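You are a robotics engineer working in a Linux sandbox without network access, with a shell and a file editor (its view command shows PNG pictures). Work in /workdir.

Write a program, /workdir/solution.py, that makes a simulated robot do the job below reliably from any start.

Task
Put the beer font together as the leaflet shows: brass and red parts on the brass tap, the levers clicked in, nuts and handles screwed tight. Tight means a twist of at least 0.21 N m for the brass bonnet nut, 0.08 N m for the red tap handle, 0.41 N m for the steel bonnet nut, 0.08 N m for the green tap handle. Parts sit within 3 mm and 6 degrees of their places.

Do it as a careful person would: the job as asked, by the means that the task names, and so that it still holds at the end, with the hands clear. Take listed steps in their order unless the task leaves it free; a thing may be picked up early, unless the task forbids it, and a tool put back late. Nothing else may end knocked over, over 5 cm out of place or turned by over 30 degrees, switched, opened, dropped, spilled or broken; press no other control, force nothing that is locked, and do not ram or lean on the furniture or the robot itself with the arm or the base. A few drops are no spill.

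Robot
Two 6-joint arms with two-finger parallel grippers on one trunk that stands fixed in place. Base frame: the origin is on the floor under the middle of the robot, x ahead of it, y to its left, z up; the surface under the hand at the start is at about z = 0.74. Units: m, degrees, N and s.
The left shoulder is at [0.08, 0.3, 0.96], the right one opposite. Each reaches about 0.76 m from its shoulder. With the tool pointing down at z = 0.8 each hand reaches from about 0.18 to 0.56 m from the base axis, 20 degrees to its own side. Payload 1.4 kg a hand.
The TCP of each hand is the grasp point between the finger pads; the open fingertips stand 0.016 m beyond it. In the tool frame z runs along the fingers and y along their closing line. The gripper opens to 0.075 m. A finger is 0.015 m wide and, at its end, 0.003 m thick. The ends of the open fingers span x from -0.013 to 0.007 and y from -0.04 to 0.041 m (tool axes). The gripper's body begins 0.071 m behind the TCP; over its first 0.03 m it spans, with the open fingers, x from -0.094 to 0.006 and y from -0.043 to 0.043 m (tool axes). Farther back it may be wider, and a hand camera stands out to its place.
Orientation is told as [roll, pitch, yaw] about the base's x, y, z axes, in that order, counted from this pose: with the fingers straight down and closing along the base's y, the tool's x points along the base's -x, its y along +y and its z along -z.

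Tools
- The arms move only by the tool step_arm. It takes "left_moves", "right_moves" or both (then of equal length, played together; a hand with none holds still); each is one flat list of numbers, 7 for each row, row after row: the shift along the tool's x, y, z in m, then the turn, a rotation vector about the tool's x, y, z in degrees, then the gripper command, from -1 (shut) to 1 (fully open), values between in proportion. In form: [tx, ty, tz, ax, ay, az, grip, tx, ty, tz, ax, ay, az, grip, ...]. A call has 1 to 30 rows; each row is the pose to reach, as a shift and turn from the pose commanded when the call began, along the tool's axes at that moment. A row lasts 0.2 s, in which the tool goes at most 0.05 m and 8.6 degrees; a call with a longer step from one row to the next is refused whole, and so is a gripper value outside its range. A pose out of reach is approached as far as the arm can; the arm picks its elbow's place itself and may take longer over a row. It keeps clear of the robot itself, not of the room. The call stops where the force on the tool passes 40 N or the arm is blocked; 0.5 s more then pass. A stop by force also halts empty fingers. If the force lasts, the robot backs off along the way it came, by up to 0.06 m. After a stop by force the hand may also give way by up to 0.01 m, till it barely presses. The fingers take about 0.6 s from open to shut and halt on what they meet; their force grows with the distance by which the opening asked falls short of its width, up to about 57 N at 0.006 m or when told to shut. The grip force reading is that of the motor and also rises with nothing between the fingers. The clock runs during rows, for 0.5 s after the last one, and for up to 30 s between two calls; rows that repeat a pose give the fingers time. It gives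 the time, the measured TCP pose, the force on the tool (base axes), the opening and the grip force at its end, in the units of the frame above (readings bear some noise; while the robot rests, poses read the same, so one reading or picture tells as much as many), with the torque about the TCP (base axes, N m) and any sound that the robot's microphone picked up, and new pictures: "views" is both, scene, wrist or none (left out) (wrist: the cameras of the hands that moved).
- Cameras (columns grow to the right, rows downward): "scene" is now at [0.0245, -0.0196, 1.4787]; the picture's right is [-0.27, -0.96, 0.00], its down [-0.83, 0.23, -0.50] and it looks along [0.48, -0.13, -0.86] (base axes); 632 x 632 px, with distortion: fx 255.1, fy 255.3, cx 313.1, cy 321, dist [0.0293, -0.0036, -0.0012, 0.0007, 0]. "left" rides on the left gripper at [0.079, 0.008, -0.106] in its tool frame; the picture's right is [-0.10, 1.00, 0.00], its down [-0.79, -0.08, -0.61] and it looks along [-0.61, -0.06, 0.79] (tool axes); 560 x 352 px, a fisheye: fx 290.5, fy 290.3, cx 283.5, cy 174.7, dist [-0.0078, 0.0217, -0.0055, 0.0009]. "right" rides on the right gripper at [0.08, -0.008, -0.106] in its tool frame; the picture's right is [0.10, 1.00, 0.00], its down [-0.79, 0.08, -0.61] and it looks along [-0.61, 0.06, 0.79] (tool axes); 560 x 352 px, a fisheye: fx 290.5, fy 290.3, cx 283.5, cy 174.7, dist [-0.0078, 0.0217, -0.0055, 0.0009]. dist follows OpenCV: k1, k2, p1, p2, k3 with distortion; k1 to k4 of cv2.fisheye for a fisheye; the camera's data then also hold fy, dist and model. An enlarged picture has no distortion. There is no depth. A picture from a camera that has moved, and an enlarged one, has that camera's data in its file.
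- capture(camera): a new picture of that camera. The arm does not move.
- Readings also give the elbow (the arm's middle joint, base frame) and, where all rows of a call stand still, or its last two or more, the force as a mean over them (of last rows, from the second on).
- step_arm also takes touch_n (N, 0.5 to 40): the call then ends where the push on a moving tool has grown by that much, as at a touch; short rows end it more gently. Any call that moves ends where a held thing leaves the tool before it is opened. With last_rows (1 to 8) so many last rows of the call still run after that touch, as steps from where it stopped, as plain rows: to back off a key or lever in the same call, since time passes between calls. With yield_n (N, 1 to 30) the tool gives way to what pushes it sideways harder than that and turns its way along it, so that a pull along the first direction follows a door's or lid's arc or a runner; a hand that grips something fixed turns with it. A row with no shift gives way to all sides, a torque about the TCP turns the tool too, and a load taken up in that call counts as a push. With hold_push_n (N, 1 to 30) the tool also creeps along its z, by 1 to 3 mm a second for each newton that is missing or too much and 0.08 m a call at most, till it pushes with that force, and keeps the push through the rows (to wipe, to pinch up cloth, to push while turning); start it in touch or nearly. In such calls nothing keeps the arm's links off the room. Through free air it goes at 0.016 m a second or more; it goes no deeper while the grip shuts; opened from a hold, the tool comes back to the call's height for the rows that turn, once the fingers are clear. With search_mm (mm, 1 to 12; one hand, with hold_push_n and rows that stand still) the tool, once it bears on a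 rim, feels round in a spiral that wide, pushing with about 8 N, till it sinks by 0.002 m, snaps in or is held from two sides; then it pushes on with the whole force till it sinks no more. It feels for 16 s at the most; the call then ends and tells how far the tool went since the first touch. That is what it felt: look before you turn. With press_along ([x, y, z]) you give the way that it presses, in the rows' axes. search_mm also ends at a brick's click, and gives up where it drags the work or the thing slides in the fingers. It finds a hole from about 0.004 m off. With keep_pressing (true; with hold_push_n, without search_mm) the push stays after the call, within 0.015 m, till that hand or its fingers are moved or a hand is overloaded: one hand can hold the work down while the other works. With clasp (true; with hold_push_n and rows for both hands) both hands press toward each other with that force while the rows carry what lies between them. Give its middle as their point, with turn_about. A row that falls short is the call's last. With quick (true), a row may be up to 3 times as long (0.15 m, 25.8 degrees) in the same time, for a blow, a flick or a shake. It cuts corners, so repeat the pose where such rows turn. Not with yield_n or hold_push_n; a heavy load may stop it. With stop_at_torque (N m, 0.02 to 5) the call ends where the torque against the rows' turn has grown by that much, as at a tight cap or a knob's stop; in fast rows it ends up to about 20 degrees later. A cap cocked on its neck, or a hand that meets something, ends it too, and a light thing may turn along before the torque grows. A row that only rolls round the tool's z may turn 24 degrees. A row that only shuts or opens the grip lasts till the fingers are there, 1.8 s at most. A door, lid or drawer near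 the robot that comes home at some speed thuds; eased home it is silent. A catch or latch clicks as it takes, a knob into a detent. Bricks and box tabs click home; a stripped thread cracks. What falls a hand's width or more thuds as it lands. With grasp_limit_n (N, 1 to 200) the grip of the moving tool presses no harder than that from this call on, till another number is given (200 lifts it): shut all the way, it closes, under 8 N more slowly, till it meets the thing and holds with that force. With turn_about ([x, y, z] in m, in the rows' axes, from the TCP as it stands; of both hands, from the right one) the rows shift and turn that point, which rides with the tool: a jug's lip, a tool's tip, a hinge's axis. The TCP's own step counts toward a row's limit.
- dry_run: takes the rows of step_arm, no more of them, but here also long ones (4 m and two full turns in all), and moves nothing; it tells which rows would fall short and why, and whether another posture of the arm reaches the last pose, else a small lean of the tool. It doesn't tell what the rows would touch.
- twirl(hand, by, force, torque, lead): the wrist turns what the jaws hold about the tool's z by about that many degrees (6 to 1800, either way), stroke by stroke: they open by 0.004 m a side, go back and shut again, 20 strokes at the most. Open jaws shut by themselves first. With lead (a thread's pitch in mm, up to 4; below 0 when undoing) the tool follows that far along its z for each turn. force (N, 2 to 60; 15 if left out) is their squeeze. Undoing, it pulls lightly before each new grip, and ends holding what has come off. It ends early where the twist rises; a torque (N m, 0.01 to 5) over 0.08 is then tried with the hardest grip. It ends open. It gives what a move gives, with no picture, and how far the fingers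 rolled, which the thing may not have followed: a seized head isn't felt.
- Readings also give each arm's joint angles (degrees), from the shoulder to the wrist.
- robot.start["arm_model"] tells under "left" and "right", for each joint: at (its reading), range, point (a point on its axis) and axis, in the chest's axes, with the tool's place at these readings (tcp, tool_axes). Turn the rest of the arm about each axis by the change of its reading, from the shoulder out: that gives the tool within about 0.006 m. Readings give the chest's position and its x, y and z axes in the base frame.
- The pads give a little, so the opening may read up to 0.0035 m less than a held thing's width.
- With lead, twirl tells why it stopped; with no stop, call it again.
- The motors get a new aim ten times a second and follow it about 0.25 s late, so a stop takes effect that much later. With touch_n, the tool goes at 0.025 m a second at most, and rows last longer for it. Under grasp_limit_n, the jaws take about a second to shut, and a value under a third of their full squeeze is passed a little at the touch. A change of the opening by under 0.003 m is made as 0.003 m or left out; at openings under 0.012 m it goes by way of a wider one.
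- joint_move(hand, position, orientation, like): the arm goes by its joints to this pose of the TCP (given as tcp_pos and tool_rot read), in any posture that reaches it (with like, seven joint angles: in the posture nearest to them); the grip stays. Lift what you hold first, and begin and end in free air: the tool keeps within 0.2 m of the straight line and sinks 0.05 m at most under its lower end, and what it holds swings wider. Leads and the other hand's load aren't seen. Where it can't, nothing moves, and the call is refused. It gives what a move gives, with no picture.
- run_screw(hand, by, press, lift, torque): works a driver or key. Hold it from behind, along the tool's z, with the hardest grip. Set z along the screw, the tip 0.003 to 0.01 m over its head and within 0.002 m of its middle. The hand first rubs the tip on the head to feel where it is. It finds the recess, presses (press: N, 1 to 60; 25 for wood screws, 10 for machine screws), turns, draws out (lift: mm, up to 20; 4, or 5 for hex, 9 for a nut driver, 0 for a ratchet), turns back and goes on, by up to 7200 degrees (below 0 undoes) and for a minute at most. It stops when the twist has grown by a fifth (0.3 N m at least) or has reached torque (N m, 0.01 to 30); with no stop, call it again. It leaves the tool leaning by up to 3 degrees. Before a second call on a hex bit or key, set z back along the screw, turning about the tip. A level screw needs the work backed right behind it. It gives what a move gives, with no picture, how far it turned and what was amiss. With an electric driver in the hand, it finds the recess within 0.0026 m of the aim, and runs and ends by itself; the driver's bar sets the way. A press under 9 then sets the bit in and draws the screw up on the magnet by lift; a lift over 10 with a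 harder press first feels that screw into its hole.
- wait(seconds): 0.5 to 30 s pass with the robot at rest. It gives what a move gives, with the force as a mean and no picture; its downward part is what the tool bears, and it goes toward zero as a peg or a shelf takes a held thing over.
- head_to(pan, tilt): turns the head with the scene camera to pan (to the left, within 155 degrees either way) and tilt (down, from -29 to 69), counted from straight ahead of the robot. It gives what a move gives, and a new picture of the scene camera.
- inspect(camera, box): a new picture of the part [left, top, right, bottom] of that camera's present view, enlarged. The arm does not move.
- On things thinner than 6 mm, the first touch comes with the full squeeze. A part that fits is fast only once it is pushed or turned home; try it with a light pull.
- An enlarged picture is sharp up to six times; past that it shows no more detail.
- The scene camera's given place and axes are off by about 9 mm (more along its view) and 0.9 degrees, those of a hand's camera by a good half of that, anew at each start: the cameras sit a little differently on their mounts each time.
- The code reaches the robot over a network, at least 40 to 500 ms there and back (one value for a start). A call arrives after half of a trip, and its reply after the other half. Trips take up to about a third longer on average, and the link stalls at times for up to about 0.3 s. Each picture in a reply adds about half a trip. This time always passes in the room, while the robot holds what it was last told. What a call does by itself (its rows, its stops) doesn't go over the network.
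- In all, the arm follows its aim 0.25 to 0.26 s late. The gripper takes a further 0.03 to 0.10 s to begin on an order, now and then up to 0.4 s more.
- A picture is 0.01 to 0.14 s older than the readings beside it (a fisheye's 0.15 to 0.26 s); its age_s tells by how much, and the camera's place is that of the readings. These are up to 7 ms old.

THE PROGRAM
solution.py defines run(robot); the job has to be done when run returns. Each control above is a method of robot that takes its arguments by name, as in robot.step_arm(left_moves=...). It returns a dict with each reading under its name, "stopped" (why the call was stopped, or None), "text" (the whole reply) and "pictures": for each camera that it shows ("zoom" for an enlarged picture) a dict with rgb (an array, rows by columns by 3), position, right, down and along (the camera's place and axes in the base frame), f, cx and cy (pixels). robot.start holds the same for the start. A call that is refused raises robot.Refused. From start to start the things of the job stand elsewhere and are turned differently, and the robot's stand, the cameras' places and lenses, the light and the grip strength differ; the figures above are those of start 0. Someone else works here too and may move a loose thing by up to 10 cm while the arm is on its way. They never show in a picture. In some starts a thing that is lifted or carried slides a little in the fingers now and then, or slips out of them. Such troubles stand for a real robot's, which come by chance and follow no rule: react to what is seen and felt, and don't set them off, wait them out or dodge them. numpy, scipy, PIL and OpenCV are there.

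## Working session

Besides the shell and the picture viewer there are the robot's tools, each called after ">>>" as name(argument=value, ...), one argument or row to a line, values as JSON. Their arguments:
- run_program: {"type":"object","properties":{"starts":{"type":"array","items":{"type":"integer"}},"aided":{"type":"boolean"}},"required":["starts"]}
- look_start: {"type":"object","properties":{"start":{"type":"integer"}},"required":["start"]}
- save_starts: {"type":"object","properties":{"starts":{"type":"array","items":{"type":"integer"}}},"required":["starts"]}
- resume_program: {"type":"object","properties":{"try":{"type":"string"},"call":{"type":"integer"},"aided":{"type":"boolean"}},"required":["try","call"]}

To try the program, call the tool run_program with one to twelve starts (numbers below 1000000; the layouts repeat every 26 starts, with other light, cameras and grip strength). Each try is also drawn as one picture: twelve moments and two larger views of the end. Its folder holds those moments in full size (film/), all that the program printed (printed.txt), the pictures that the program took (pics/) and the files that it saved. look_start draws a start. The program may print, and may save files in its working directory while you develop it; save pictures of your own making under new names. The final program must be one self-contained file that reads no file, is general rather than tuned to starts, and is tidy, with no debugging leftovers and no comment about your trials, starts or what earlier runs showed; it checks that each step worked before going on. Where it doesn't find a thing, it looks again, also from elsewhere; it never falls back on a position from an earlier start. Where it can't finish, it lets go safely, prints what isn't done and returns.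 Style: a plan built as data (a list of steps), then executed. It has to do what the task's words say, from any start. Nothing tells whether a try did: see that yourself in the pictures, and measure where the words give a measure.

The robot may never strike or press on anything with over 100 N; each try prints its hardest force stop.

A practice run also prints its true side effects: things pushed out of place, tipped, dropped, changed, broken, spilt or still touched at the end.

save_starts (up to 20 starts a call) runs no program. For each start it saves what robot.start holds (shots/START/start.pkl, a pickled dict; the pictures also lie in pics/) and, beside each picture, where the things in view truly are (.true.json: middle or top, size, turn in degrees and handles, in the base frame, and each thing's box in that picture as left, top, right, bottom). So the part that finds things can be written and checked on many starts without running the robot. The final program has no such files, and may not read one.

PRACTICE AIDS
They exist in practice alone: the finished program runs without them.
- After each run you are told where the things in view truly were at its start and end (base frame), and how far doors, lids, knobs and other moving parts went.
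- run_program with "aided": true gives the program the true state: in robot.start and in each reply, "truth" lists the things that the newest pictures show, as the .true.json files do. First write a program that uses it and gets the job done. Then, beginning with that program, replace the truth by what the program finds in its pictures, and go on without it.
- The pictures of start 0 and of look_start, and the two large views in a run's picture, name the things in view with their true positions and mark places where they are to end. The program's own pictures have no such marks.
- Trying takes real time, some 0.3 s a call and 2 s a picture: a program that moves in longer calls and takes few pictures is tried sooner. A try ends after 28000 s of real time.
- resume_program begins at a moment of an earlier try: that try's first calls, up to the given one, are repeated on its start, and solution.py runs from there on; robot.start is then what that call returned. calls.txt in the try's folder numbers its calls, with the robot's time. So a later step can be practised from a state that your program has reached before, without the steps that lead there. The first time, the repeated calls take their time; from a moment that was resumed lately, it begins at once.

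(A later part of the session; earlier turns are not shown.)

```bash
cd /workdir && cat src/d_vision.py src/e_models.py
```

```text
# ---------------------------------------------------------------------------------------------- shapes and their edges

class Lathe:
    """A turned body about the z axis of a frame, from its cross-section: (radius, height) corners in millimetres."""
    GRID = 0.1 * MM

    def __init__(self, corners, frame=np.eye(4), smooth=()):
        self.corners, self.frame, self.smooth = np.array(corners, float) * MM, frame, smooth
        self.low = self.corners[:, 1].min() - 5 * self.GRID
        cells = np.round((self.corners - [0, self.low]) / self.GRID).astype(np.int32)
        section = cv2.fillPoly(np.zeros(cells.max(0)[::-1] + 6, np.uint8), [cells], 1)
        self.section = cv2.erode(section, np.ones((5, 5), np.uint8)) > 0

    def solid(self, frame):
        (_, low), (radius, high) = self.corners.min(0), self.corners.max(0)
        return Solid(frame @ self.frame @ pose(UP * (low + high) / 2), np.array([radius, radius, (high - low) / 2]), drum=True)

    def contains(self, points):
        local = apply(inverse(self.frame), points)
        column, row = np.hypot(local[:, 0], local[:, 1]) / self.GRID, (local[:, 2] - self.low) / self.GRID
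        return self.section[np.clip(row, 0, len(self.section) - 1).astype(int), np.minimum(column, self.section.shape[1] - 1).astype(int)]

    def edges(self, eye, spacing):
        """Points and tangents along the rims and along the outline that an eye sees."""
        x, y, z = apply(inverse(self.frame), eye)
        points, tangents = [], []
        for k, (radius, height) in enumerate(self.corners):
            if radius and k not in self.smooth:
                a = np.linspace(0, 2 * np.pi, int(2 * np.pi * radius / spacing) + 1, endpoint=False)
                points.append(np.c_[radius * np.cos(a), radius * np.sin(a), height + 0 * a])
                tangents.append(np.c_[-np.sin(a), np.cos(a), 0 * a])
        for (r0, z0), (r1, z1) in zip(self.corners, self.corners[1:]):
            cosine = (r0 + (z - z0) * (r1 - r0) / (z1 - z0)) / max(np.hypot(x, y), 1e-9) if z1 > z0 and r0 else 2
            for a in np.arctan2(y, x) + np.arccos(cosine) * np.array([1, -1]) if abs(cosine) < 1 else ():
                ends = np.array([[r * np.cos(a), r * np.sin(a), h] for r, h in ((r0, z0), (r1, z1))])
                points.append(dots(*ends, spacing))
                tangents.append(unit(ends[1] - ends[0]) + 0 * points[-1])
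        return apply(self.frame, np.concatenate(points)), np.concatenate(tangents) @ self.frame[:3, :3].T


class Brick:
    """A box between two corners in millimetres."""

    def __init__(self, low, high):
        self.low, self.high = np.multiply(low, MM), np.multiply(high, MM)

    def solid(self, frame):
        return block(frame, self.low / MM, self.high / MM)

    def contains(self, points):
        return ((points > self.low + 0.2 * MM) & (points < self.high - 0.2 * MM)).all(-1)

    def edges(self, eye, spacing):
        corners = np.array(list(itertools.product(*zip(self.low, self.high))))
        return strokes([(a, b) for a, b in itertools.combinations(corners, 2) if (a != b).sum() == 1], spacing)


class Wire:
    """A line through some corners in millimetres. It hides nothing."""

    def __init__(self, corners):
        self.corners = np.multiply(corners, MM)

    def contains(self, points):
        return np.zeros(len(points), bool)

    def edges(self, eye, spacing):
        return strokes(list(zip(self.corners, self.corners[1:])), spacing)


def strokes(pairs, spacing):
    """Points and tangents along straight lines between pairs of ends."""
    points = [dots(a, b, spacing) for a, b in pairs]
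    return np.concatenate(points), np.concatenate([unit(b - a) + 0 * p for (a, b), p in zip(pairs, points)])


def dots(start, end, spacing):
    count = int(round(np.linalg.norm(end - start) / spacing))
    return start + (np.arange(count)[:, None] + 0.5) / max(count, 1) * (end - start)


def skin(shape, spacing=5 * MM):
    """Points all round a shape."""
    return np.concatenate([piece.edges(eye, spacing)[0] for piece in shape for eye in ([9, 0, 0], [0, 9, 0])])


def hidden(points, eye, things, reach=0.15):
    """Which points an eye can't see because one of some things, each a shape and its pose, is in between."""
    steps = np.linspace(0, 1, 36) ** 1.7 * reach
    probes = (points[:, None] + unit(eye - points)[:, None] * steps[:, None]).reshape(-1, 3)
    inside = np.zeros(len(probes), bool)
    for shape, frame in things:
        local = apply(inverse(frame), probes)
        for piece in shape:
            inside |= piece.contains(local)
    return inside.reshape(len(points), len(steps)).any(1)


def visible_edges(shape, frame, eye, spacing, cover=()):
    """The edges of a shape (a list of pieces), in its own frame, that neither itself nor the covering things hide."""
    points, tangents = map(np.concatenate, zip(*(piece.edges(apply(inverse(frame), eye), spacing) for piece in shape)))
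    seen = ~hidden(apply(frame, points), eye, [(shape, frame), *cover])
    return points[seen], tangents[seen]


def slopes(light, blur):
    """For each pixel how steeply the light changes, as a vector with twice the angle of that way."""
    light = cv2.GaussianBlur(light, (0, 0), blur)
    gx, gy = cv2.Sobel(light, -1, 1, 0) / 8, cv2.Sobel(light, -1, 0, 1) / 8
    return np.dstack([(gx * gx - gy * gy).mean(-1), (2 * gx * gy).mean(-1)])


def edge_field(view, blur):
    """For each pixel how surely an edge passes close by, as such a vector. The soft edges of shadows count little."""
    if not view.fields:
        light = np.log(view.rgb.astype(np.float32) + 12)
        tensor = slopes(light, 1.1)
        power, wide = np.linalg.norm(tensor, axis=-1) + 1e-9, np.linalg.norm(slopes(light, 4), axis=-1)
        ridge = (power / cv2.dilate(power, np.ones((3, 3), np.uint8))) ** 2 * np.clip(1.3 - 1.6 * wide / power, 0, 1)
        view.fields[0] = tensor * (ridge / (power + 0.025 ** 2))[..., None]
    level = max(0.7, 2 ** (round(2 * np.log2(blur)) / 2))
    if level not in view.fields:
        spread = cv2.GaussianBlur(view.fields[0], (0, 0), level) * np.hypot(level, 0.7) * 1.4
        view.fields[level] = spread / np.maximum(np.linalg.norm(spread, axis=-1, keepdims=True), 1)
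    return view.fields[level]


def agreement(view, points, tangents, frames, blur):
    """For each pose and edge point, from -1 to 1, how well the picture shows that edge; blur is in metres."""
    places = apply(frames, points)
    pixels = view.project(places)
    way = unit(view.project(places + 0.3 * MM * tangents @ np.swapaxes(frames[..., :3, :3], -1, -2)) - pixels)
    scale = view.focal[0] / np.median(np.linalg.norm(places - view.position, axis=-1))
    values = sample(edge_field(view, blur * scale), pixels)
    return view.inside(pixels, 2) * (values[..., 0] * (way[..., 1] ** 2 - way[..., 0] ** 2) - 2 * values[..., 1] * way[..., 0] * way[..., 1])


class Match:
    """Scores poses of a shape against pictures. What is visible is settled once, at a nearby pose, and edges
    that crowd together there share their weight."""

    def __init__(self, views, shape, frame, spacing, cover=()):
        self.sights = []
        for view in views:
            points, tangents = visible_edges(shape, frame, view.position, spacing, cover)
            places = apply(frame, points)
            seen = view.inside(view.project(places), 4) & ~screened(view.screens, places, view.position)
            if seen.sum() >= 8:
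                rays = unit(places[seen] - view.position) * np.linalg.norm(frame[:3, 3] - view.position)
                weights = 1 / np.exp(-(cdist(rays, rays) / spacing) ** 2).sum(1)
                self.sights.append((view, points[seen], tangents[seen], weights / weights.sum()))

    def score(self, frames, blur):
        scores = [agreement(view, points, tangents, frames, blur) @ weights for view, points, tangents, weights in self.sights]
        return np.mean(scores, 0) if scores else 0 * frames[..., 0, 0]


def moved(frame, centre, changes):
    """A pose shifted and turned about one of its points by each row of six numbers, in base axes."""
    changes = np.asarray(changes, float)
    return shifted(turned(frame, apply(frame, centre), rotation(changes[..., 3:])), changes[..., :3])


def fit(views, shape, frame, freedom, centre=(0, 0, 0), blurs=(1.5 * MM, 0.6 * MM, 0.2 * MM), spacing=1.5 * MM, cover=(), pull=0.004):
    """The pose near a guess at which a shape's edges fit the pictures best, and its score.

    Each row of freedom is one way in which the guess may be off, at its usual size.
    """
    random, freedom = np.random.default_rng(0), np.atleast_2d(freedom)
    best, spread = np.zeros(len(freedom)), np.eye(len(freedom))
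    for stage, blur in enumerate(blurs):
        match = Match(views, shape, moved(frame, centre, best @ freedom), spacing, cover)
        for turn in range(5):
            tries = random.multivariate_normal(best, spread, 90 if stage or turn else 150 * len(freedom))
            tries[0] = best
            scores = match.score(moved(frame, centre, tries @ freedom), blur)
            order = np.argsort(pull * (tries ** 2).sum(1) - scores)
            best, score = tries[order[0]], scores[order[0]]
            offsets = tries[order[:14]] - best
            spread = 0.25 * spread * (turn > 0 or stage > 0) + offsets.T @ offsets / 14 + 1e-6 * np.eye(len(best))
    return moved(frame, centre, best @ freedom), float(score)


def freedom(shift=(0, 0, 0), turn=(0, 0, 0), axes=np.eye(3)):
    """Rows for fit: shifts in millimetres along the given axes and turns in degrees about them."""
    rows = np.diag(np.r_[np.multiply(shift, MM), np.multiply(turn, DEG)]) @ np.kron(np.eye(2), axes.T)
    return rows[abs(rows).sum(1) > 0]


def tint(rgb, colour):
    """How surely each pixel has a colour, from 0 to 1."""
    red, green, blue = np.moveaxis(np.log(rgb.astype(np.float32) + 8), -1, 0)
    warm, yellow = red - green, green - blue
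    grey = (0.3 - np.hypot(warm, yellow)) / 0.15
    conditions = {'red': [(warm - 0.9 * yellow - 0.45) / 0.25],
                  'green': [(-warm - 0.1) / 0.2, (yellow - 0.1) / 0.15],
                  'brass': [(yellow - 0.5 * warm - 0.27) / 0.1, (warm + 0.05) / 0.1],
                  'steel': [grey],
                  'white': [grey, (green - 4.3) / 0.3],
                  'black': [grey + 1, (4.6 - green) / 0.3]}
    return np.clip(np.min(conditions[colour], 0), 0, 1)


def outline(view, points):
    """The convex outline of some points in a picture."""
    return cv2.convexHull(np.round(np.clip(view.project(points), -1e4, 1e4)).astype(np.int32))


def painted(view, points, colour):
    """The share of a colour within the outline of some points."""
    hull = outline(view, points)
    left, top, width, height = cv2.boundingRect(np.clip(hull, 0, view.size - 1).astype(np.int32))
    inner = cv2.fillConvexPoly(np.zeros((height, width), np.uint8), hull - [left, top], 1)
    return float((tint(view.rgb[top:top + height, left:left + width], colour) * inner).sum() / max(inner.sum(), 1))


def templates(view, shape, frame, spacing, stride):
    """Weights for a shape's edges and colour, weights for edges that run on beyond its ends, and the pixel at which both begin."""
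    points, tangents = visible_edges(shape, frame, view.position, spacing)
    low, high = points[:, 2].min(), points[:, 2].max()
    beyond = points + UP * 0.45 * (high - low) * np.sign(points[:, 2:] - (low + high) / 2)
    runs_on = (frame[2, 2] < 0.7) & (abs(tangents[:, 2]) > 0.7) & ((beyond[:, 2] < low) | (beyond[:, 2] > high))
    layer = np.repeat([0, 1], [len(points), runs_on.sum()])
    points, tangents = np.r_[points, beyond[runs_on]], np.r_[tangents, tangents[runs_on]]
    pixels = view.project(apply(frame, points)) / stride
    way = unit(view.project(apply(frame, points + MM * tangents)) / stride - pixels)
    corner = np.floor(pixels.min(0)).astype(int) - 4
    columns, rows = np.round(pixels - corner).astype(int).T
    out = np.zeros((2, rows.max() + 5, columns.max() + 5, 3), np.float32)
    out[layer, rows, columns, :2] = np.c_[way[:, 1] ** 2 - way[:, 0] ** 2, -2 * way[:, 0] * way[:, 1]]
    out /= np.linalg.norm(out[0], axis=-1).sum()
    inner = cv2.fillConvexPoly(np.zeros(out.shape[1:3], np.uint8), outline(view, apply(frame, skin(shape[:1]))) // stride - corner, 1)
    rim = cv2.dilate(inner, np.ones((7, 7), np.uint8)) - inner
    out[0, ..., 2] = 0.6 * (inner / inner.sum() - rim / rim.sum())
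    return out, corner


def search(bench, shape, stances, colour, blur, count, trust=1.0, cell=0.2):
    """The poses on the whole bench map at which a shape's edges and colour fit best, in any of some stances, and their scores.

    Trust weighs the two layers of the edge field and the colour, pixel by pixel.
    """
    stride = max(1, round(blur / bench.step))
    layers = np.dstack([edge_field(bench, blur / bench.step), cv2.blur(tint(bench.rgb, colour), (stride, stride))])
    coloured = ndimage.maximum_filter(cv2.blur(layers[::stride, ::stride, 2], (3, 3)), 25) > 0.4
    layers = (layers * trust)[::stride, ::stride].astype(np.float32)
    best, choice = np.zeros(coloured.shape), np.zeros(coloured.shape, int)
    side = int(cell / bench.step / stride)
    for row, column in itertools.product(range(0, len(layers), side), range(0, layers.shape[1], side)):
        middle, window = np.array([column, row]) + side // 2, np.s_[row:row + side, column:column + side]
        for k, stance in enumerate(stances if coloured[window].any() else ()):
            weights, corner = templates(bench, shape, shifted(stance, bench.place(middle * stride) * [1, 1, 0]), 1.5 * blur, stride)
            size = np.add(best[window].shape, weights.shape[1:3]) - 1
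            patch = cv2.warpAffine(layers, np.c_[np.eye(2), side // 2 - corner], size[::-1])
            itself, beyond = (cv2.matchTemplate(patch, layer, cv2.TM_CCORR) for layer in weights)
            scores = (itself - np.maximum(beyond, 0)) * coloured[window]
            choice[window][scores > best[window]] = k
            best[window] = np.maximum(best[window], scores)
    peaks = np.argwhere((best == ndimage.maximum_filter(best, 9)) & (best > 0))
    peaks = tuple(peaks[np.argsort(-best[tuple(peaks.T)])[:count]].T)
    return shifted(stances[choice[peaks]], bench.place(np.array(peaks[::-1]).T * stride) * [1, 1, 0]), best[peaks]


# ---------------------------------------------------------------------------------------------- the things of the job

def at_mm(x=0, y=0, z=0, axis=None):
    return pose(np.array([x, y, z]) * MM) if axis is None else along(np.array([x, y, z]) * MM, axis)


def drum(start, end, radius):
    length = np.linalg.norm(np.subtract(end, start))
    return Lathe([(0, 0), (radius, 0), (radius, length), (0, length)], at_mm(*start, np.subtract(end, start)))


def raised(shape, height):
    """A turned shape, moved along its axis by some millimetres."""
    return [Lathe(piece.corners / MM + [0, height], smooth=piece.smooth) for piece in shape]


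def fingertips(gap):
    """The outline of both fingertips as a hand's own camera sees it, in the tool's frame."""
    corners = np.array([(-17.2, 0, 2.2), (-4.7, 0, 16.3), (4.6, 0, 16.1), (6.2, 1.2, 15), (6.6, 2.4, 13.9), (7, 4.55, 0.1), (7, 6.4, -10.4)])
    return [Wire((corners + [0, gap / MM / 2, 0]) * [1, way, 1]) for way in (1, -1)]


SHAPES = {
    'badge': [Lathe([(0, -3), (26, -3), (27.45, -3), (31, -3), (31, 3), (0, 3)], at_mm(z=52, axis=(1, 0, 0))), Brick((-2, -12, 0), (2, 12, 24))],
    'lever': [Lathe([(0, 0), (4.9, 0), (7.5, 3), (7.5, 14), (3.95, 16.6), (3.95, 39.5), (4.4, 40), (4.4, 53), (3.4, 54), (0, 54)], smooth=[3, 4, 5, 6, 7])],
    'ring': [Lathe([(4.8, 0), (11, 0.3), (11, 4.4), (10.4, 5), (5.75, 5), (4.8, 4.2)])],
    'nut': [Lathe([(13, 0), (15.5, 0), (16, 0.5), (16, 17), (15, 18), (5.1, 18), (5.1, 15), (12, 15), (12, 1)], smooth=[1, 7, 8])],
    'collar': [Lathe([(4.9, 0), (10.5, 0), (10.3, 7), (9.9, 8.8), (8.8, 10), (5.4, 10), (4.9, 9.3)], smooth=[2, 3])],
    'handle': [Lathe([(0, 16), (9.3, 16), (13.9, 84), (13.1, 90), (10.7, 93.5), (7, 95), (0, 95)], smooth=range(7)),
               Lathe([(5.8, 0), (10, 0.1), (10, 16.3), (0, 16.3), (0, 14), (4.75, 14), (4.75, 0.9)], smooth=[5])],
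}

# The font's frame lies on the bench, midway below the necks of the two taps.
NECKS = {'brass': at_mm(0, 62, 236), 'steel': at_mm(0, -62, 236)}
SOCKET_FROM_NECK = at_mm(85, 0, 16)
NECK = [Lathe([(7.85, -22), (12.8, -22), (12.8, -14.8), (11.8, -14.8), (11.8, -1), (10.85, 0), (8.9, 0), (7.85, -1)], smooth=[0, 1, 3, 4])]
SOCKET = [Brick((-6, -15.7, -18), (6, 15.7, 0))]
TAP = [drum((-26, 0, -31), (56, 0, -31), 14), drum((-20, 0, -37), (-35, 0, -53), 8), drum((-35, 0, -50), (-42, 0, -80), 8)]
PLATE = [Brick((-104, -125, 0), (126, 125, 5)), Brick((-96, -112, 5), (13, 112, 23))]
TOWER = [drum((86, 0, 5), (86, 0, 12), 41), drum((86, 0, 5), (86, 0, 205), 28), drum((86, -108, 205), (86, 108, 205), 32)]
FRONT, WALL = -225, 190
LEAFLET = [Brick((0, -210, 0), (3, 210, 306))]
LEAFLET_LEAN = 13.5 * DEG
HOLDERS = {
    'ring': [Brick((-25, -78, 0), (25, 78, 15)), drum((0, 59, 15), (0, 59, 34), 10), drum((0, -50, 15), (0, -50, 25), 4), drum((0, 5, 15), (0, 5, 25), 7)],
    'badge': [Brick((-25, -65, 0), (25, 65, 15)), Brick((-6, -46, 15), (6, -14, 30)), drum((0, 41, 15), (0, 41, 30), 4)],
}
ON_HOLDER = {'ring': at_mm(0, 5, 25), 'badge': at_mm(0, -30, 16)}
```

```bash
cd /workdir && cat src/f_scene.py
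```

```text
# ---------------------------------------------------------------------------------------------- the scene

SKINS = {kind: skin(shape) for kind, shape in SHAPES.items()}
MIDDLES = {kind: UP * points[:, 2].max() / 2 for kind, points in SKINS.items()}


def stances(kind):
    """The ways in which a part may rest on the bench or lean on something, with its middle over the origin."""
    tilts = {'lever': (94, 72, 116), 'handle': (87, 72, 104), 'badge': (-90,)}.get(kind, (0,))
    axes = (about(2, np.radians(np.arange(0, 360, 12) if tilts[0] else [0]))[:, None] @ about(1, np.radians(tilts))).reshape(-1, 3, 3)
    frames = pose(-axes @ MIDDLES[kind], axes)
    return shifted(frames, UP * (TABLE - apply(frames, SKINS[kind])[..., 2:].min(1)))


def standing(yaws, lean=0):
    return pose(UP * TABLE, about(2, np.radians(yaws)) @ about(1, lean))


@dataclass(eq=False)
class Part:
    """One of the twelve parts. Its frame is None while its place isn't known or it is in a hand."""
    kind: str
    tap: str
    frame: np.ndarray = None
    fitted: bool = False

    @property
    def colour(self):
        if self.kind in ('badge', 'handle'):
            return {'brass': 'red', 'steel': 'green'}[self.tap]
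        return 'white' if self.kind == 'ring' else self.tap

    @property
    def shape(self):
        return SHAPES[self.kind]

    @property
    def middle(self):
        return apply(self.frame, MIDDLES[self.kind])

    def __str__(self):
        return f"{self.tap} tap's ring" if self.kind == 'ring' else f'{self.colour} {self.kind}'


def rested(kind, frame, eye, supports):
    """A pose that looks the same from the eye but rests on the bench or on the supports, or None."""
    marks = np.array([0 * UP, 2 * MIDDLES[kind]])
    places = apply(frame, marks)
    rays = unit(eye - places)
    lifts = np.arange(-36, 45) * MM
    if abs(frame[2, 2]) > 0.9:
        frames, cost = shifted(frame, lifts[:, None] * rays[0]), 0
    else:
        low, high = (places[k] + lift.reshape(-1, 1) * rays[k] for k, lift in enumerate(np.meshgrid(lifts[::2], lifts[::2])))
        axis = unit(high - low)
        axes = rotation(np.cross(frame[:3, 2], axis)) @ frame[:3, :3]
        frames = pose((low + high) / 2 - axis * MIDDLES[kind][2], axes)
        cost = 0.3 * abs(np.linalg.norm(high - low, axis=-1) - marks[1, 2])
    points = np.c_[SKINS[kind], np.zeros(len(SKINS[kind]))]
    free = least_distance(frames, points, supports + [block(pose(UP * TABLE), (0, -900, -50), (900, 900, 0))]) > -1.2 * MM
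    if not free.any():
        return None
    return frames[np.argmin(np.where(free, apply(frames, MIDDLES[kind])[:, 2] + cost, np.inf))]


def distinct(found, apart, point=np.zeros(3)):
    """Scored poses, the best first, without those that lie close to a better one."""
    kept = []
    for item in sorted(found, key=lambda item: -item[1]):
        if all(np.linalg.norm(apply(item[0], point) - apply(other[0], point)) > apart for other in kept):
            kept.append(item)
    return kept


def solids_of(things):
    return [piece.solid(frame) for shape, frame in things for piece in shape]


class Scene:
    """Where the font, the leaflet, the holders and the parts are."""

    def __init__(self):
        self.parts = {(kind, tap): Part(kind, tap) for kind in SHAPES for tap in NECKS}
        self.font = self.leaflet = self.bench = None
        self.holders, self.refuted = [], []

    def mount(self, part):
        """The top of the neck or of the socket that takes a part."""
        neck = self.font @ NECKS[part.tap]
        return neck @ SOCKET_FROM_NECK if part.kind == 'badge' else neck

    def stack(self, part):
        """The shape of that neck or socket with the other parts that are on it by now."""
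        if part.kind == 'badge':
            return SOCKET
        others = [other for other in self.parts.values() if other.fitted and other.tap == part.tap and other.kind not in ('badge', part.kind)]
        return NECK + [piece for other in others for piece in raised(other.shape, (other.frame - self.mount(part))[2, 3] / MM)]

    def area(self):
        """The stretch of bench round the font on which the parts lie."""
        return block(self.font, (FRONT - 10, -560, -50), (WALL, 560, 50))

    def fixtures(self):
        """The shapes and poses of all that stands tall."""
        found = [(TOWER, self.font), (LEAFLET, self.leaflet)]
        for neck in NECKS.values():
            found += [(TAP + NECK, self.font @ neck), (SOCKET, self.font @ neck @ SOCKET_FROM_NECK)]
        return found

    def supports(self):
        """The shapes and poses of the low things that a part may lie on."""
        return [(PLATE, self.font)] + [(HOLDERS[kind], frame) for kind, frame in self.holders]

    def placed(self, without=()):
        """The shapes and poses of the parts."""
        return [(part.shape, part.frame) for part in self.parts.values() if part.frame is not None and part not in without]

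    def things(self, without=()):
        return self.fixtures() + self.supports() + self.placed(without)

    def solids(self, without=()):
        """All that an arm has to keep clear of, with the robot's trunk and what lies beyond the mapped bench."""
        level = pose([*self.font[:2, 3], TABLE], self.font[:3, :3])
        tops = [((FRONT, -900, -80), (400, 900, 0)), ((-900, 360, -80), (400, 900, 0)), ((-900, -900, -80), (400, -480, 0))]
        return solids_of(self.things(without)) + [block(level, *corners, kind=Top) for corners in tops] + [
            block(pose(), (-200, -440, 700), (160, 440, 875)), block(self.font, (WALL, -900, 0), (400, 900, 900)),
            block(self.font, (-400, 600, 0), (200, 900, 100)), block(self.font, (-400, -900, 0), (200, -590, 170))]

    def solids_round(self, part):
        """The same without the neck or socket that takes a part, and without what is on it."""
        mount = self.mount(part)[:3, 3]
        return [solid for solid in self.solids([part]) if np.linalg.norm((solid.frame[:3, 3] - mount)[:2]) > 4 * MM or solid.frame[2, 3] < mount[2] - 20 * MM]

    def wood(self, side):
        """For each place on the bench map, the share of bare wood in a square round it."""
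        bare = looks_like_wood(self.bench.rgb) * self.bench.seen * (self.area().distance(self.bench.points) < 0)
        return cv2.blur(bare.astype(np.float32), (int(side / self.bench.step),) * 2, borderType=cv2.BORDER_CONSTANT)

    def free_spots(self, kind, count):
        """Some poses in which a part could be laid down on bare wood."""
        random, size = np.random.default_rng(len(self.refuted)), 2 * MIDDLES[kind][2]
        places = self.bench.points[self.wood(size + 30 * MM) > 0.9]
        if not len(places):
            return []
        flat = [stance for stance in stances(kind) if np.isclose(stance[2, 2], stances(kind)[0][2, 2])]
        frames = shifted(random.choice(flat, 600), random.choice(places, 600) * [1, 1, 0])
        points = np.c_[SKINS[kind][::4], np.zeros(len(SKINS[kind][::4]))]
        room = least_distance(shifted(frames, UP * 5 * MM), points, self.solids())
        return frames[room > 15 * MM][:count]

    def map_bench(self, head, step=0.8 * MM):
        tiles = [head.look(apply(self.font, [x, y, 0]), 0.16) for x in (-0.11, 0.1) for y in np.linspace(-0.48, 0.48, 5)]
        self.bench = BenchMap(tiles, apply(self.font, [-0.025, 0, 0]), (0.235, 0.58), step)

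    def find_font(self, head):
        """Find the font by its base plate and then by its necks, and the leaflet behind it."""
        whole = head.look()
        bench = BenchMap([whole], (0.55, 0), (0.3, 0.45), 2 * MM)
        fits = []
        for guess in search(bench, PLATE, standing([-6, -3, 0, 3, 6]), 'black', 4 * MM, 2)[0]:
            close = head.look(apply(guess, [0.01, 0, 0]), 0.19)
            fits.append(fit([close], PLATE, guess, freedom((4, 4, 0), (0, 0, 2)), blurs=(4 * MM, 2 * MM, 1 * MM), spacing=4 * MM, cover=[(TOWER, guess)]))
        plate, score = max(fits, key=lambda item: item[1], default=(None, 0))
        if score < 0.3:
            raise Trouble('the font is not in sight')
        necks = [Lathe(NECK[0].corners / MM, neck, NECK[0].smooth) for neck in NECKS.values()]
        self.font, _ = fit([head.look(apply(plate, [0.04, 0, 0.236]), 0.13)], necks, plate, freedom((5, 5, 2), (0, 0, 0.3)), blurs=(3 * MM, 1.2 * MM, 0.5 * MM))
        places = np.array(list(itertools.product(np.arange(0.03, 0.16, 0.008), np.arange(-0.5, 0.5, 0.008), [0])))
        guesses = shifted(standing([-6, -3, 0, 3, 6], LEAFLET_LEAN)[:, None], plate[:3, 3] * [1, 1, 0] + places).reshape(-1, 4, 4)
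        scores = Match([whole], LEAFLET, guesses[len(guesses) // 2], 20 * MM).score(guesses, 6 * MM)
        self.leaflet, _ = fit([whole], LEAFLET, guesses[scores.argmax()], freedom((5, 5, 0), (0, 2, 2)), blurs=(5 * MM, 2 * MM), spacing=12 * MM)

    def trust(self, bench, colour, known=()):
        """Weights that take from a bench map what the things found so far account for."""
        out = np.ones(bench.rgb.shape, np.float32)
        for shape, frame in self.supports():
            for piece in shape:
                hull = outline(bench, apply(frame, skin([piece])))
                cv2.fillConvexPoly(out, hull, (*[0.6 if piece is PLATE[1] else 1] * 2, colour not in ('steel', 'white')))
            for pixel in bench.project(apply(frame, visible_edges(shape, frame, bench.position, 2 * MM)[0])):
                cv2.circle(out, np.round(pixel).astype(int), 3, (0.25, 0.25, colour not in ('steel', 'white')), -1)
        for shape, frame in self.fixtures() + list(known):
            for piece in shape:
                hull = outline(bench, apply(frame, skin([piece])))
                cv2.polylines(cv2.fillConvexPoly(out, hull, 0), [hull], True, 0, 4)
        return out * (bench.seen * (self.area().distance(bench.points) < 0))[..., None]

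    def find_holders(self):
        self.holders = []
        for kind, shape in HOLDERS.items():
            trust = self.trust(self.bench, 'white', self.supports())
            guesses, _ = search(self.bench, shape, standing(range(-60, 61, 6)), 'white', 3 * MM, 4, trust)
            fits = [fit([self.bench], shape, guess, freedom((2, 2, 0), (0, 0, 3)), blurs=(2 * MM, 0.8 * MM), spacing=3 * MM) for guess in guesses]
            self.holders += [(kind, frame) for frame, score in distinct(fits, 0.05)[:2] if score > 0.3]

    def on_holders(self, part):
        """Scored poses of a ring or a badge where it came: on a holder."""
        found = []
        for frame in (frame @ ON_HOLDER[kind] for kind, frame in self.holders if kind == part.kind):
            if part.kind == 'badge':
                frame, score = fit([self.bench], part.shape, frame, freedom((1, 1, 0), (0, 1, 2)), blurs=(1.5 * MM, 0.6 * MM))
                shares = {colour: painted(self.bench, apply(frame, skin(part.shape[:1])), colour) for colour in ('red', 'green')}
                if shares[part.colour] == max(0.08, *shares.values()):
                    found.append((frame, 0.6 + score))
            elif (frame[1, 3] > self.font[1, 3]) == (part.tap == 'brass'):
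                found.append((frame, 1.0))
        return found

    def lying_loose(self, part, bench):
        """Scored poses at which a bench map shows something like the part."""
        shape, middle = part.shape, MIDDLES[part.kind]
        trust = self.trust(bench, part.colour, self.placed([part]) + [(holder[1:], frame) for holder, frame in self.supports()[1:]])
        blur = np.clip(middle[2] / 12, 1 * MM, 2.4 * MM)
        found = []
        for guess, rough in zip(*search(bench, shape, stances(part.kind), part.colour, blur, 5, trust)):
            lying = guess[2, 2] < 0.5
            level = along(guess[:3, 3], guess[:3, 2] * [1, 1, 0])[:3, :3] if lying else np.eye(3)
            ways = freedom((0, 2, 3), (4, 6, 0), level) if lying else freedom((2, 2, 0))
            frame, score = fit([bench], shape, guess, ways, middle, (blur, 0.6 * MM))
            frame = rested(part.kind, frame, bench.position, solids_of(self.supports()))
            if frame is not None and painted(bench, apply(frame, skin(shape[:1])), part.colour) > 0.22:
                found.append((frame, 0.6 * rough + 0.4 * score))
        return found

    def choose(self, part, found, least):
        """Take the best of some scored poses at which no hand has yet looked for the part in vain."""
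        for frame, score in distinct(found, 0.015, MIDDLES[part.kind]):
            misses = [np.linalg.norm(apply(frame, MIDDLES[part.kind]) - place) < 0.012 for other, place in self.refuted if other is part]
            if score * 0.6 ** sum(misses) > least:
                part.frame = frame
                return True
        return False

    def survey(self, head):
        """Find the holders and all parts that aren't on the font yet."""
        loose = [self.parts[kind, tap] for kind in ('badge', 'ring', 'handle', 'nut', 'collar', 'lever') for tap in NECKS]
        loose = [part for part in loose if not part.fitted]
        for part in loose:
            part.frame = None
        self.map_bench(head)
        self.find_holders()
        for part in loose:
            if not self.choose(part, self.on_holders(part), 0.7):
                self.choose(part, self.lying_loose(part, self.bench), 0.3)
```

```bash
cd /workdir && cat src/g_plan.py
```

```text
# ---------------------------------------------------------------------------------------------- grips and ways

TIP_CORNERS = np.array([[7, 0, 16], [-5, 0, 16]]) * MM
HOVER = 35 * MM
RETREAT = pose([0, 0, -45 * MM])


def straddle(lean, beyond, low, flipped=False):
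    """The tool's pose in the frame of a turned part: the fingertips reach beyond its axis and down to low (millimetres)."""
    axes = tool_axes(0, lean * DEG) @ about(2, flipped * np.pi)
    corners = TIP_CORNERS @ axes.T
    return pose([beyond * MM - corners[:, 0].max(), 0, low * MM - corners[:, 2].min()], axes)


@dataclass
class Grip:
    tool: np.ndarray  # in the part's frame
    width: float
    penalty: float
    for_tap: bool     # the others serve to bring a part to a better place on the bench

    @property
    def opening(self):
        return min(self.width + 11 * MM, FULL_GAP)


def upright_grips(width, *lows):
    return [Grip(straddle(lean, 7, low), width * MM, abs(lean - 35) / 200 + 0.2 * k, lean >= 0)
            for k, low in enumerate(lows) for lean in (-15, 0, 12, 24, 32, 40, 47, 53, 60, 68)]


def side_grips(beyond, stations):
    """Grips across a long part; a station is the fingers' low, the width there, a penalty, and whether it suits the tap."""
    return [Grip(straddle(lean, beyond * depth, low, flipped), width * MM, abs(lean - 90) / 150 + penalty + 0.5 * (1 - depth), for_tap and not flipped)
            for low, width, penalty, for_tap in stations for lean in range(48, 133, 14) for flipped in (False, True) for depth in (1, 0.55)]


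def rim_grips(width):
    choices = [(lean, roll, about(0, roll * DEG) @ tool_axes(0, lean * DEG)) for lean in range(20, 91, 10) for roll in range(-45, 46, 15)]
    return [Grip(pose(UP * 52 * MM - axes @ UP * 5 * MM, axes), width * MM, abs(roll) / 300 + abs(lean - 50) / 600, True) for lean, roll, axes in choices]


@dataclass
class Fitting:
    """How a kind of part is held and put on. The heights are those of its foot over the neck or socket."""
    grips: list
    squeeze: float
    ready: float     # clear of the tap
    entry: float     # where it has to be lined up
    release: float
    seat: float
    hole: float = 0  # how far above its foot it has to be lined up


LEVER_STATIONS = [(31, 8, 0, True), (41, 8.5, 0.15, True), (19, 8, 0.1, False), (2, 14.5, 0.1, False)]
HANDLE_STATIONS = [(3, 19.5, 0, True), (24, 21, 0.2, True), (46, 24, 0.3, True), (70, 27, 0.2, False)]
FITTINGS = {
    'badge': Fitting(rim_grips(61), 30, 18 * MM, 0, -17 * MM, -16.5 * MM),
    'lever': Fitting(side_grips(3.5, LEVER_STATIONS), 45, 16 * MM, 0, -18 * MM, -18 * MM),
    'ring': Fitting(upright_grips(21, -5, -1), 25, 52 * MM, 36 * MM, 9 * MM, 0),
    'nut': Fitting(upright_grips(31, 2, 7), 30, 48 * MM, 21 * MM, -4 * MM, -8 * MM, hole=15 * MM),
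    'collar': Fitting(upright_grips(20, 1), 25, 50 * MM, 36 * MM, 12 * MM, 10 * MM),
    'handle': Fitting(side_grips(7, HANDLE_STATIONS), 45, 52 * MM, 36 * MM, 27 * MM, 20.5 * MM),
}


def upward(tools):
    """The way up that keeps a part between the fingers."""
    closing = tools[..., :3, 1]
    return unit(UP - closing * closing[..., 2:])


def rate(hand, passes, gap, solids):
    """How easily a hand gets through some poses (first axis), for each of many choices: 0 is barely, 1 is well."""
    quality = hand.slack(passes).min(0) / (12 * DEG)
    reached = quality > 0
    if reached.any():
        room = hand.clearance(passes[:, reached].reshape(-1, 4, 4), gap, solids).reshape(len(passes), -1).min(0)
        quality[reached] = np.minimum(quality[reached], room / (12 * MM))
    return quality


def in_sight(eyes, point, solids):
    """From which of some places nothing blocks the view of a point."""
    probes = point + (eyes - point)[:, None] * np.linspace(0.12, 0.9, 14)[:, None]
    return least_distance(pose(probes.reshape(-1, 3)), np.zeros((1, 4)), solids).reshape(probes.shape[:2]).min(1) > 1 * MM


@dataclass
class Option:
    """A hand and a grip for a part whose frame is spun about its axis to suit them."""
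    hand: Hand
    grip: Grip
    frame: np.ndarray
    quality: float


@dataclass
class Way:
    """A hand takes a part from source to target with one grip."""
    hand: Hand
    grip: Grip
    source: np.ndarray
    target: np.ndarray
    merit: float
    to_tap: bool = True


def best_way(starts, ends):
    ways = [Way(a.hand, a.grip, a.frame, b.frame, min(a.quality, b.quality, 1) * (1 - a.grip.penalty + 0.05 * (min(a.quality, 2) + min(b.quality, 2))))
            for a in starts for b in ends if a.hand is b.hand and a.grip is b.grip]
    return max(ways, key=lambda way: way.merit, default=Way(None, None, None, None, 0))


class Planner:
    """Chooses the hand and the grip for one part."""

    def __init__(self, hands, scene, part):
        self.hands, self.scene, self.part, self.fitting = hands, scene, part, FITTINGS[part.kind]
        self.spins = pose(axes=about(2, np.radians([0] if part.kind == 'badge' else range(0, 360, 10))))
        self.solids = scene.solids([part])

    def bench_passes(self, tools):
        return np.array([shifted(tools, share * HOVER * upward(tools)) for share in (0, 0.5, 1)])

    def tap_passes(self, tools):
        released = shifted(tools, UP * self.fitting.release)
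        return np.array([released, released @ RETREAT, shifted(tools, UP * self.fitting.ready)])

    def options(self, frame, choices, passes, solids, rise=0.0):
        """Those of some pairs of a hand and a grip that can be used on the part in a pose, each with its best spin."""
        frames = (frame if self.part.kind == 'badge' else along(frame[:3, 3], frame[:3, 2])) @ self.spins
        found = []
        for hand, grip in choices:
            tools = frames @ grip.tool
            usable = np.flatnonzero((abs(tools[:, 2, 1]) < 0.75) & (tools[:, 2, 2] < 0.5) & (hand.slack(tools) > 0))
            if len(usable):
                way = passes(tools[usable])
                quality = rate(hand, way, grip.opening, solids)
                quality *= np.where(in_sight(hand.camera(way[-1])[:, :3, 3], apply(frame, MIDDLES[self.part.kind]) + UP * rise, solids), 1, 0.4)
                best = np.argmax(np.minimum(quality, 1.5) * (1 - 0.8 * abs(tools[usable, 2, 1])) + 0.02 * quality)
                found.append(Option(hand, grip, frames[usable[best]], quality[best]))
        return [option for option in found if option.quality > 0]

    def on_bench(self, frame, choices, solids=None):
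        return self.options(frame, choices, self.bench_passes, solids or self.solids)

    def way(self):
        """The way to the tap or, if that is poor, to a free spot on the bench from which there is a good one."""
        part, scene = self.part, self.scene
        choices = list(itertools.product(self.hands, self.fitting.grips))
        at_tap = self.options(scene.mount(part), [choice for choice in choices if choice[1].for_tap], self.tap_passes, scene.solids_round(part), self.fitting.ready)
        here = self.on_bench(part.frame, choices)
        if max((option.quality for option in here), default=0) < 0.1:
            here = self.on_bench(part.frame, choices, scene.solids([other for other in scene.parts.values() if not other.fitted])) or here
        best = best_way(here, at_tap)
        if best.merit < 0.45:
            best = self.detour(*map(leading, (here, at_tap)), best)
        if best.hand is None:
            raise Trouble('no hand can take it')
        return best

    def detour(self, here, at_tap, best):
        bar = 1.4 * best.merit
        for frame in self.scene.free_spots(self.part.kind, 80) if here else ():
            second = best_way(self.on_bench(frame, [(option.hand, option.grip) for option in at_tap]), at_tap)
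            if second.merit < max(bar, 0.45):
                continue
            first = best_way(here, self.on_bench(frame, [(option.hand, option.grip) for option in here]))
            merit = min(first.merit, second.merit) * (0.7 + 0.3 * min(second.merit, 1))
            if merit > bar:
                best, bar, first.to_tap = first, merit, False
            if bar > 0.8 * best_way(here, here).merit and not best.to_tap:
                break
        return best


def leading(options, count=4):
    """The best few options of each hand."""
    ranked = sorted(options, key=lambda option: -min(option.quality, 1) * (1 - option.grip.penalty))
    return [option for k, option in enumerate(ranked) if sum(other.hand is option.hand for other in ranked[:k]) < count]


SIGHT = unit([-0.35, 0, 0.94])


def spotter_pose(spotter, worker, point, marks, solids, obstacles):
    """A pose from which the idle hand's camera sees some marks round a point, across the working hand's view; or None."""
    headings, leans, distances = (a.ravel() for a in np.meshgrid(np.radians(range(-110, 111, 10)), np.radians(range(25, 91, 13)), (0.26, 0.31, 0.37)))
    axes = tool_axes(headings, leans)
    tools = pose(point - np.einsum('nij,nj->ni', axes, spotter.mount[:3, 3] + distances[:, None] * SIGHT), axes)
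    tools = np.concatenate([[spotter.tool], tools])
    quality = np.minimum(rate(spotter, tools[None], spotter.gap, obstacles + worker.solids()) / 2, 1)
    tools, quality = tools[quality > 0.4], quality[quality > 0.4]
    if not len(tools):
        return None
    cameras, screens = spotter.camera(tools), worker.screens(worker.tool)
    offsets = point - cameras[:, :3, 3]
    facing = np.einsum('nij,j,ni->n', tools[:, :3, :3], SIGHT, unit(offsets)) > np.cos(12 * DEG)
    across = np.linalg.norm(np.cross(unit(offsets), unit(point - worker.camera(worker.tool)[:3, 3])), axis=-1)
    seen = np.array([1 - screened(screens, marks, eye).mean() for eye in cameras[:, :3, 3]])
    merit = facing * in_sight(cameras[:, :3, 3], point, solids) * quality ** 0.5 * across * seen / np.linalg.norm(offsets, axis=-1) ** 0.5
    merit *= np.where(abs(tools - spotter.tool).max((1, 2)) < 1e-9, 1.25, 1)
    return tools[merit.argmax()] if merit.max() > 0.25 else None


@dataclass
class Thread:
    """How a part is screwed down: squeezes in newtons, twists in newton metres."""
    turns: float
    width: float
    low: float       # of the fingertips over the part's foot, in millimetres
    squeeze: float   # while running it down; the pads slip before the thread can strip
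    stop: float
    final_squeeze: float
    needed: float
    aim: float


THREADS = {
    ('nut', 'brass'): Thread(3, 31 * MM, 2, 18, 0.17, 28, 0.21, 0.38),
    ('nut', 'steel'): Thread(3, 31 * MM, 2, 25, 0.2, 60, 0.41, 0.7),
    ('handle', 'brass'): Thread(4, 19.5 * MM, 4, 25, 0.14, 45, 0.08, 0.27),
    ('handle', 'steel'): Thread(4, 19.5 * MM, 4, 25, 0.14, 45, 0.08, 0.27),
}


def stroke_plan(hands, scene, part):
    """The hand, the grip and the headings, from first to last, of the longest easy clockwise stroke round a part."""
    fitting, thread = FITTINGS[part.kind], THREADS[part.kind, part.tap]
    headings, best = np.radians(range(120, -121, -5)), (0,)
    frames, solids = pose(scene.mount(part)[:3, 3], about(2, headings)), scene.solids_round(part)
    for hand, lean in itertools.product(hands, (62, 70, 80, 90)):
        held = straddle(lean, 10, thread.low)
        tools = shifted(frames @ held, UP * fitting.seat)
        quality = rate(hand, np.array([tools, tools @ RETREAT, shifted(tools, UP * 8 * MM)]), thread.width + 16 * MM, solids)
        for first, count in itertools.product(range(len(headings)), range(7, 24)):
            span = quality[first:first + count]
            merit = len(span) * min(span.min(), 0.8) + np.minimum(span, 2).mean()
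            if span.min() > 0.3 and merit > best[0]:
                best = merit, hand, held, headings[first:first + count]
    if not best[0]:
        raise Trouble('no hand can turn it')
    return best[1:]


def calibration_poses(hand, scene, solids, count):
    """Poses with widely differing joint angles, in each of which the hand's camera looks at bare wood."""
    random, tries = np.random.default_rng(0), 6000
    wood = scene.wood(0.16)
    spots = random.choice(scene.bench.points[wood >= min(0.6, np.percentile(wood, 80))], tries)
    axes = tool_axes(random.uniform(-120, 120, tries) * DEG, random.uniform(-35, 22, tries) * DEG) @ about(0, random.uniform(-28, 28, tries) * DEG)
    rays = axes @ hand.mount[:3, 2]
    tools = pose(spots - rays * random.uniform(0.24, 0.34, (tries, 1)) - axes @ hand.mount[:3, 3], axes)
    tools = tools[(rays[:, 2] < -0.55) & (hand.slack(tools) > 15 * DEG)][:500]
    tools = tools[hand.clearance(tools, FULL_GAP, solids) > 0.9 * FAR]
    q, chosen = hand.joints(tools) * [2, 2, 2, 1.5, 1.5, 0.6], [0]
    while len(chosen) < min(count, len(tools)):
        chosen.append(cdist(q, q[chosen]).min(1).argmax())
    return tools[chosen[:len(tools)]]
```

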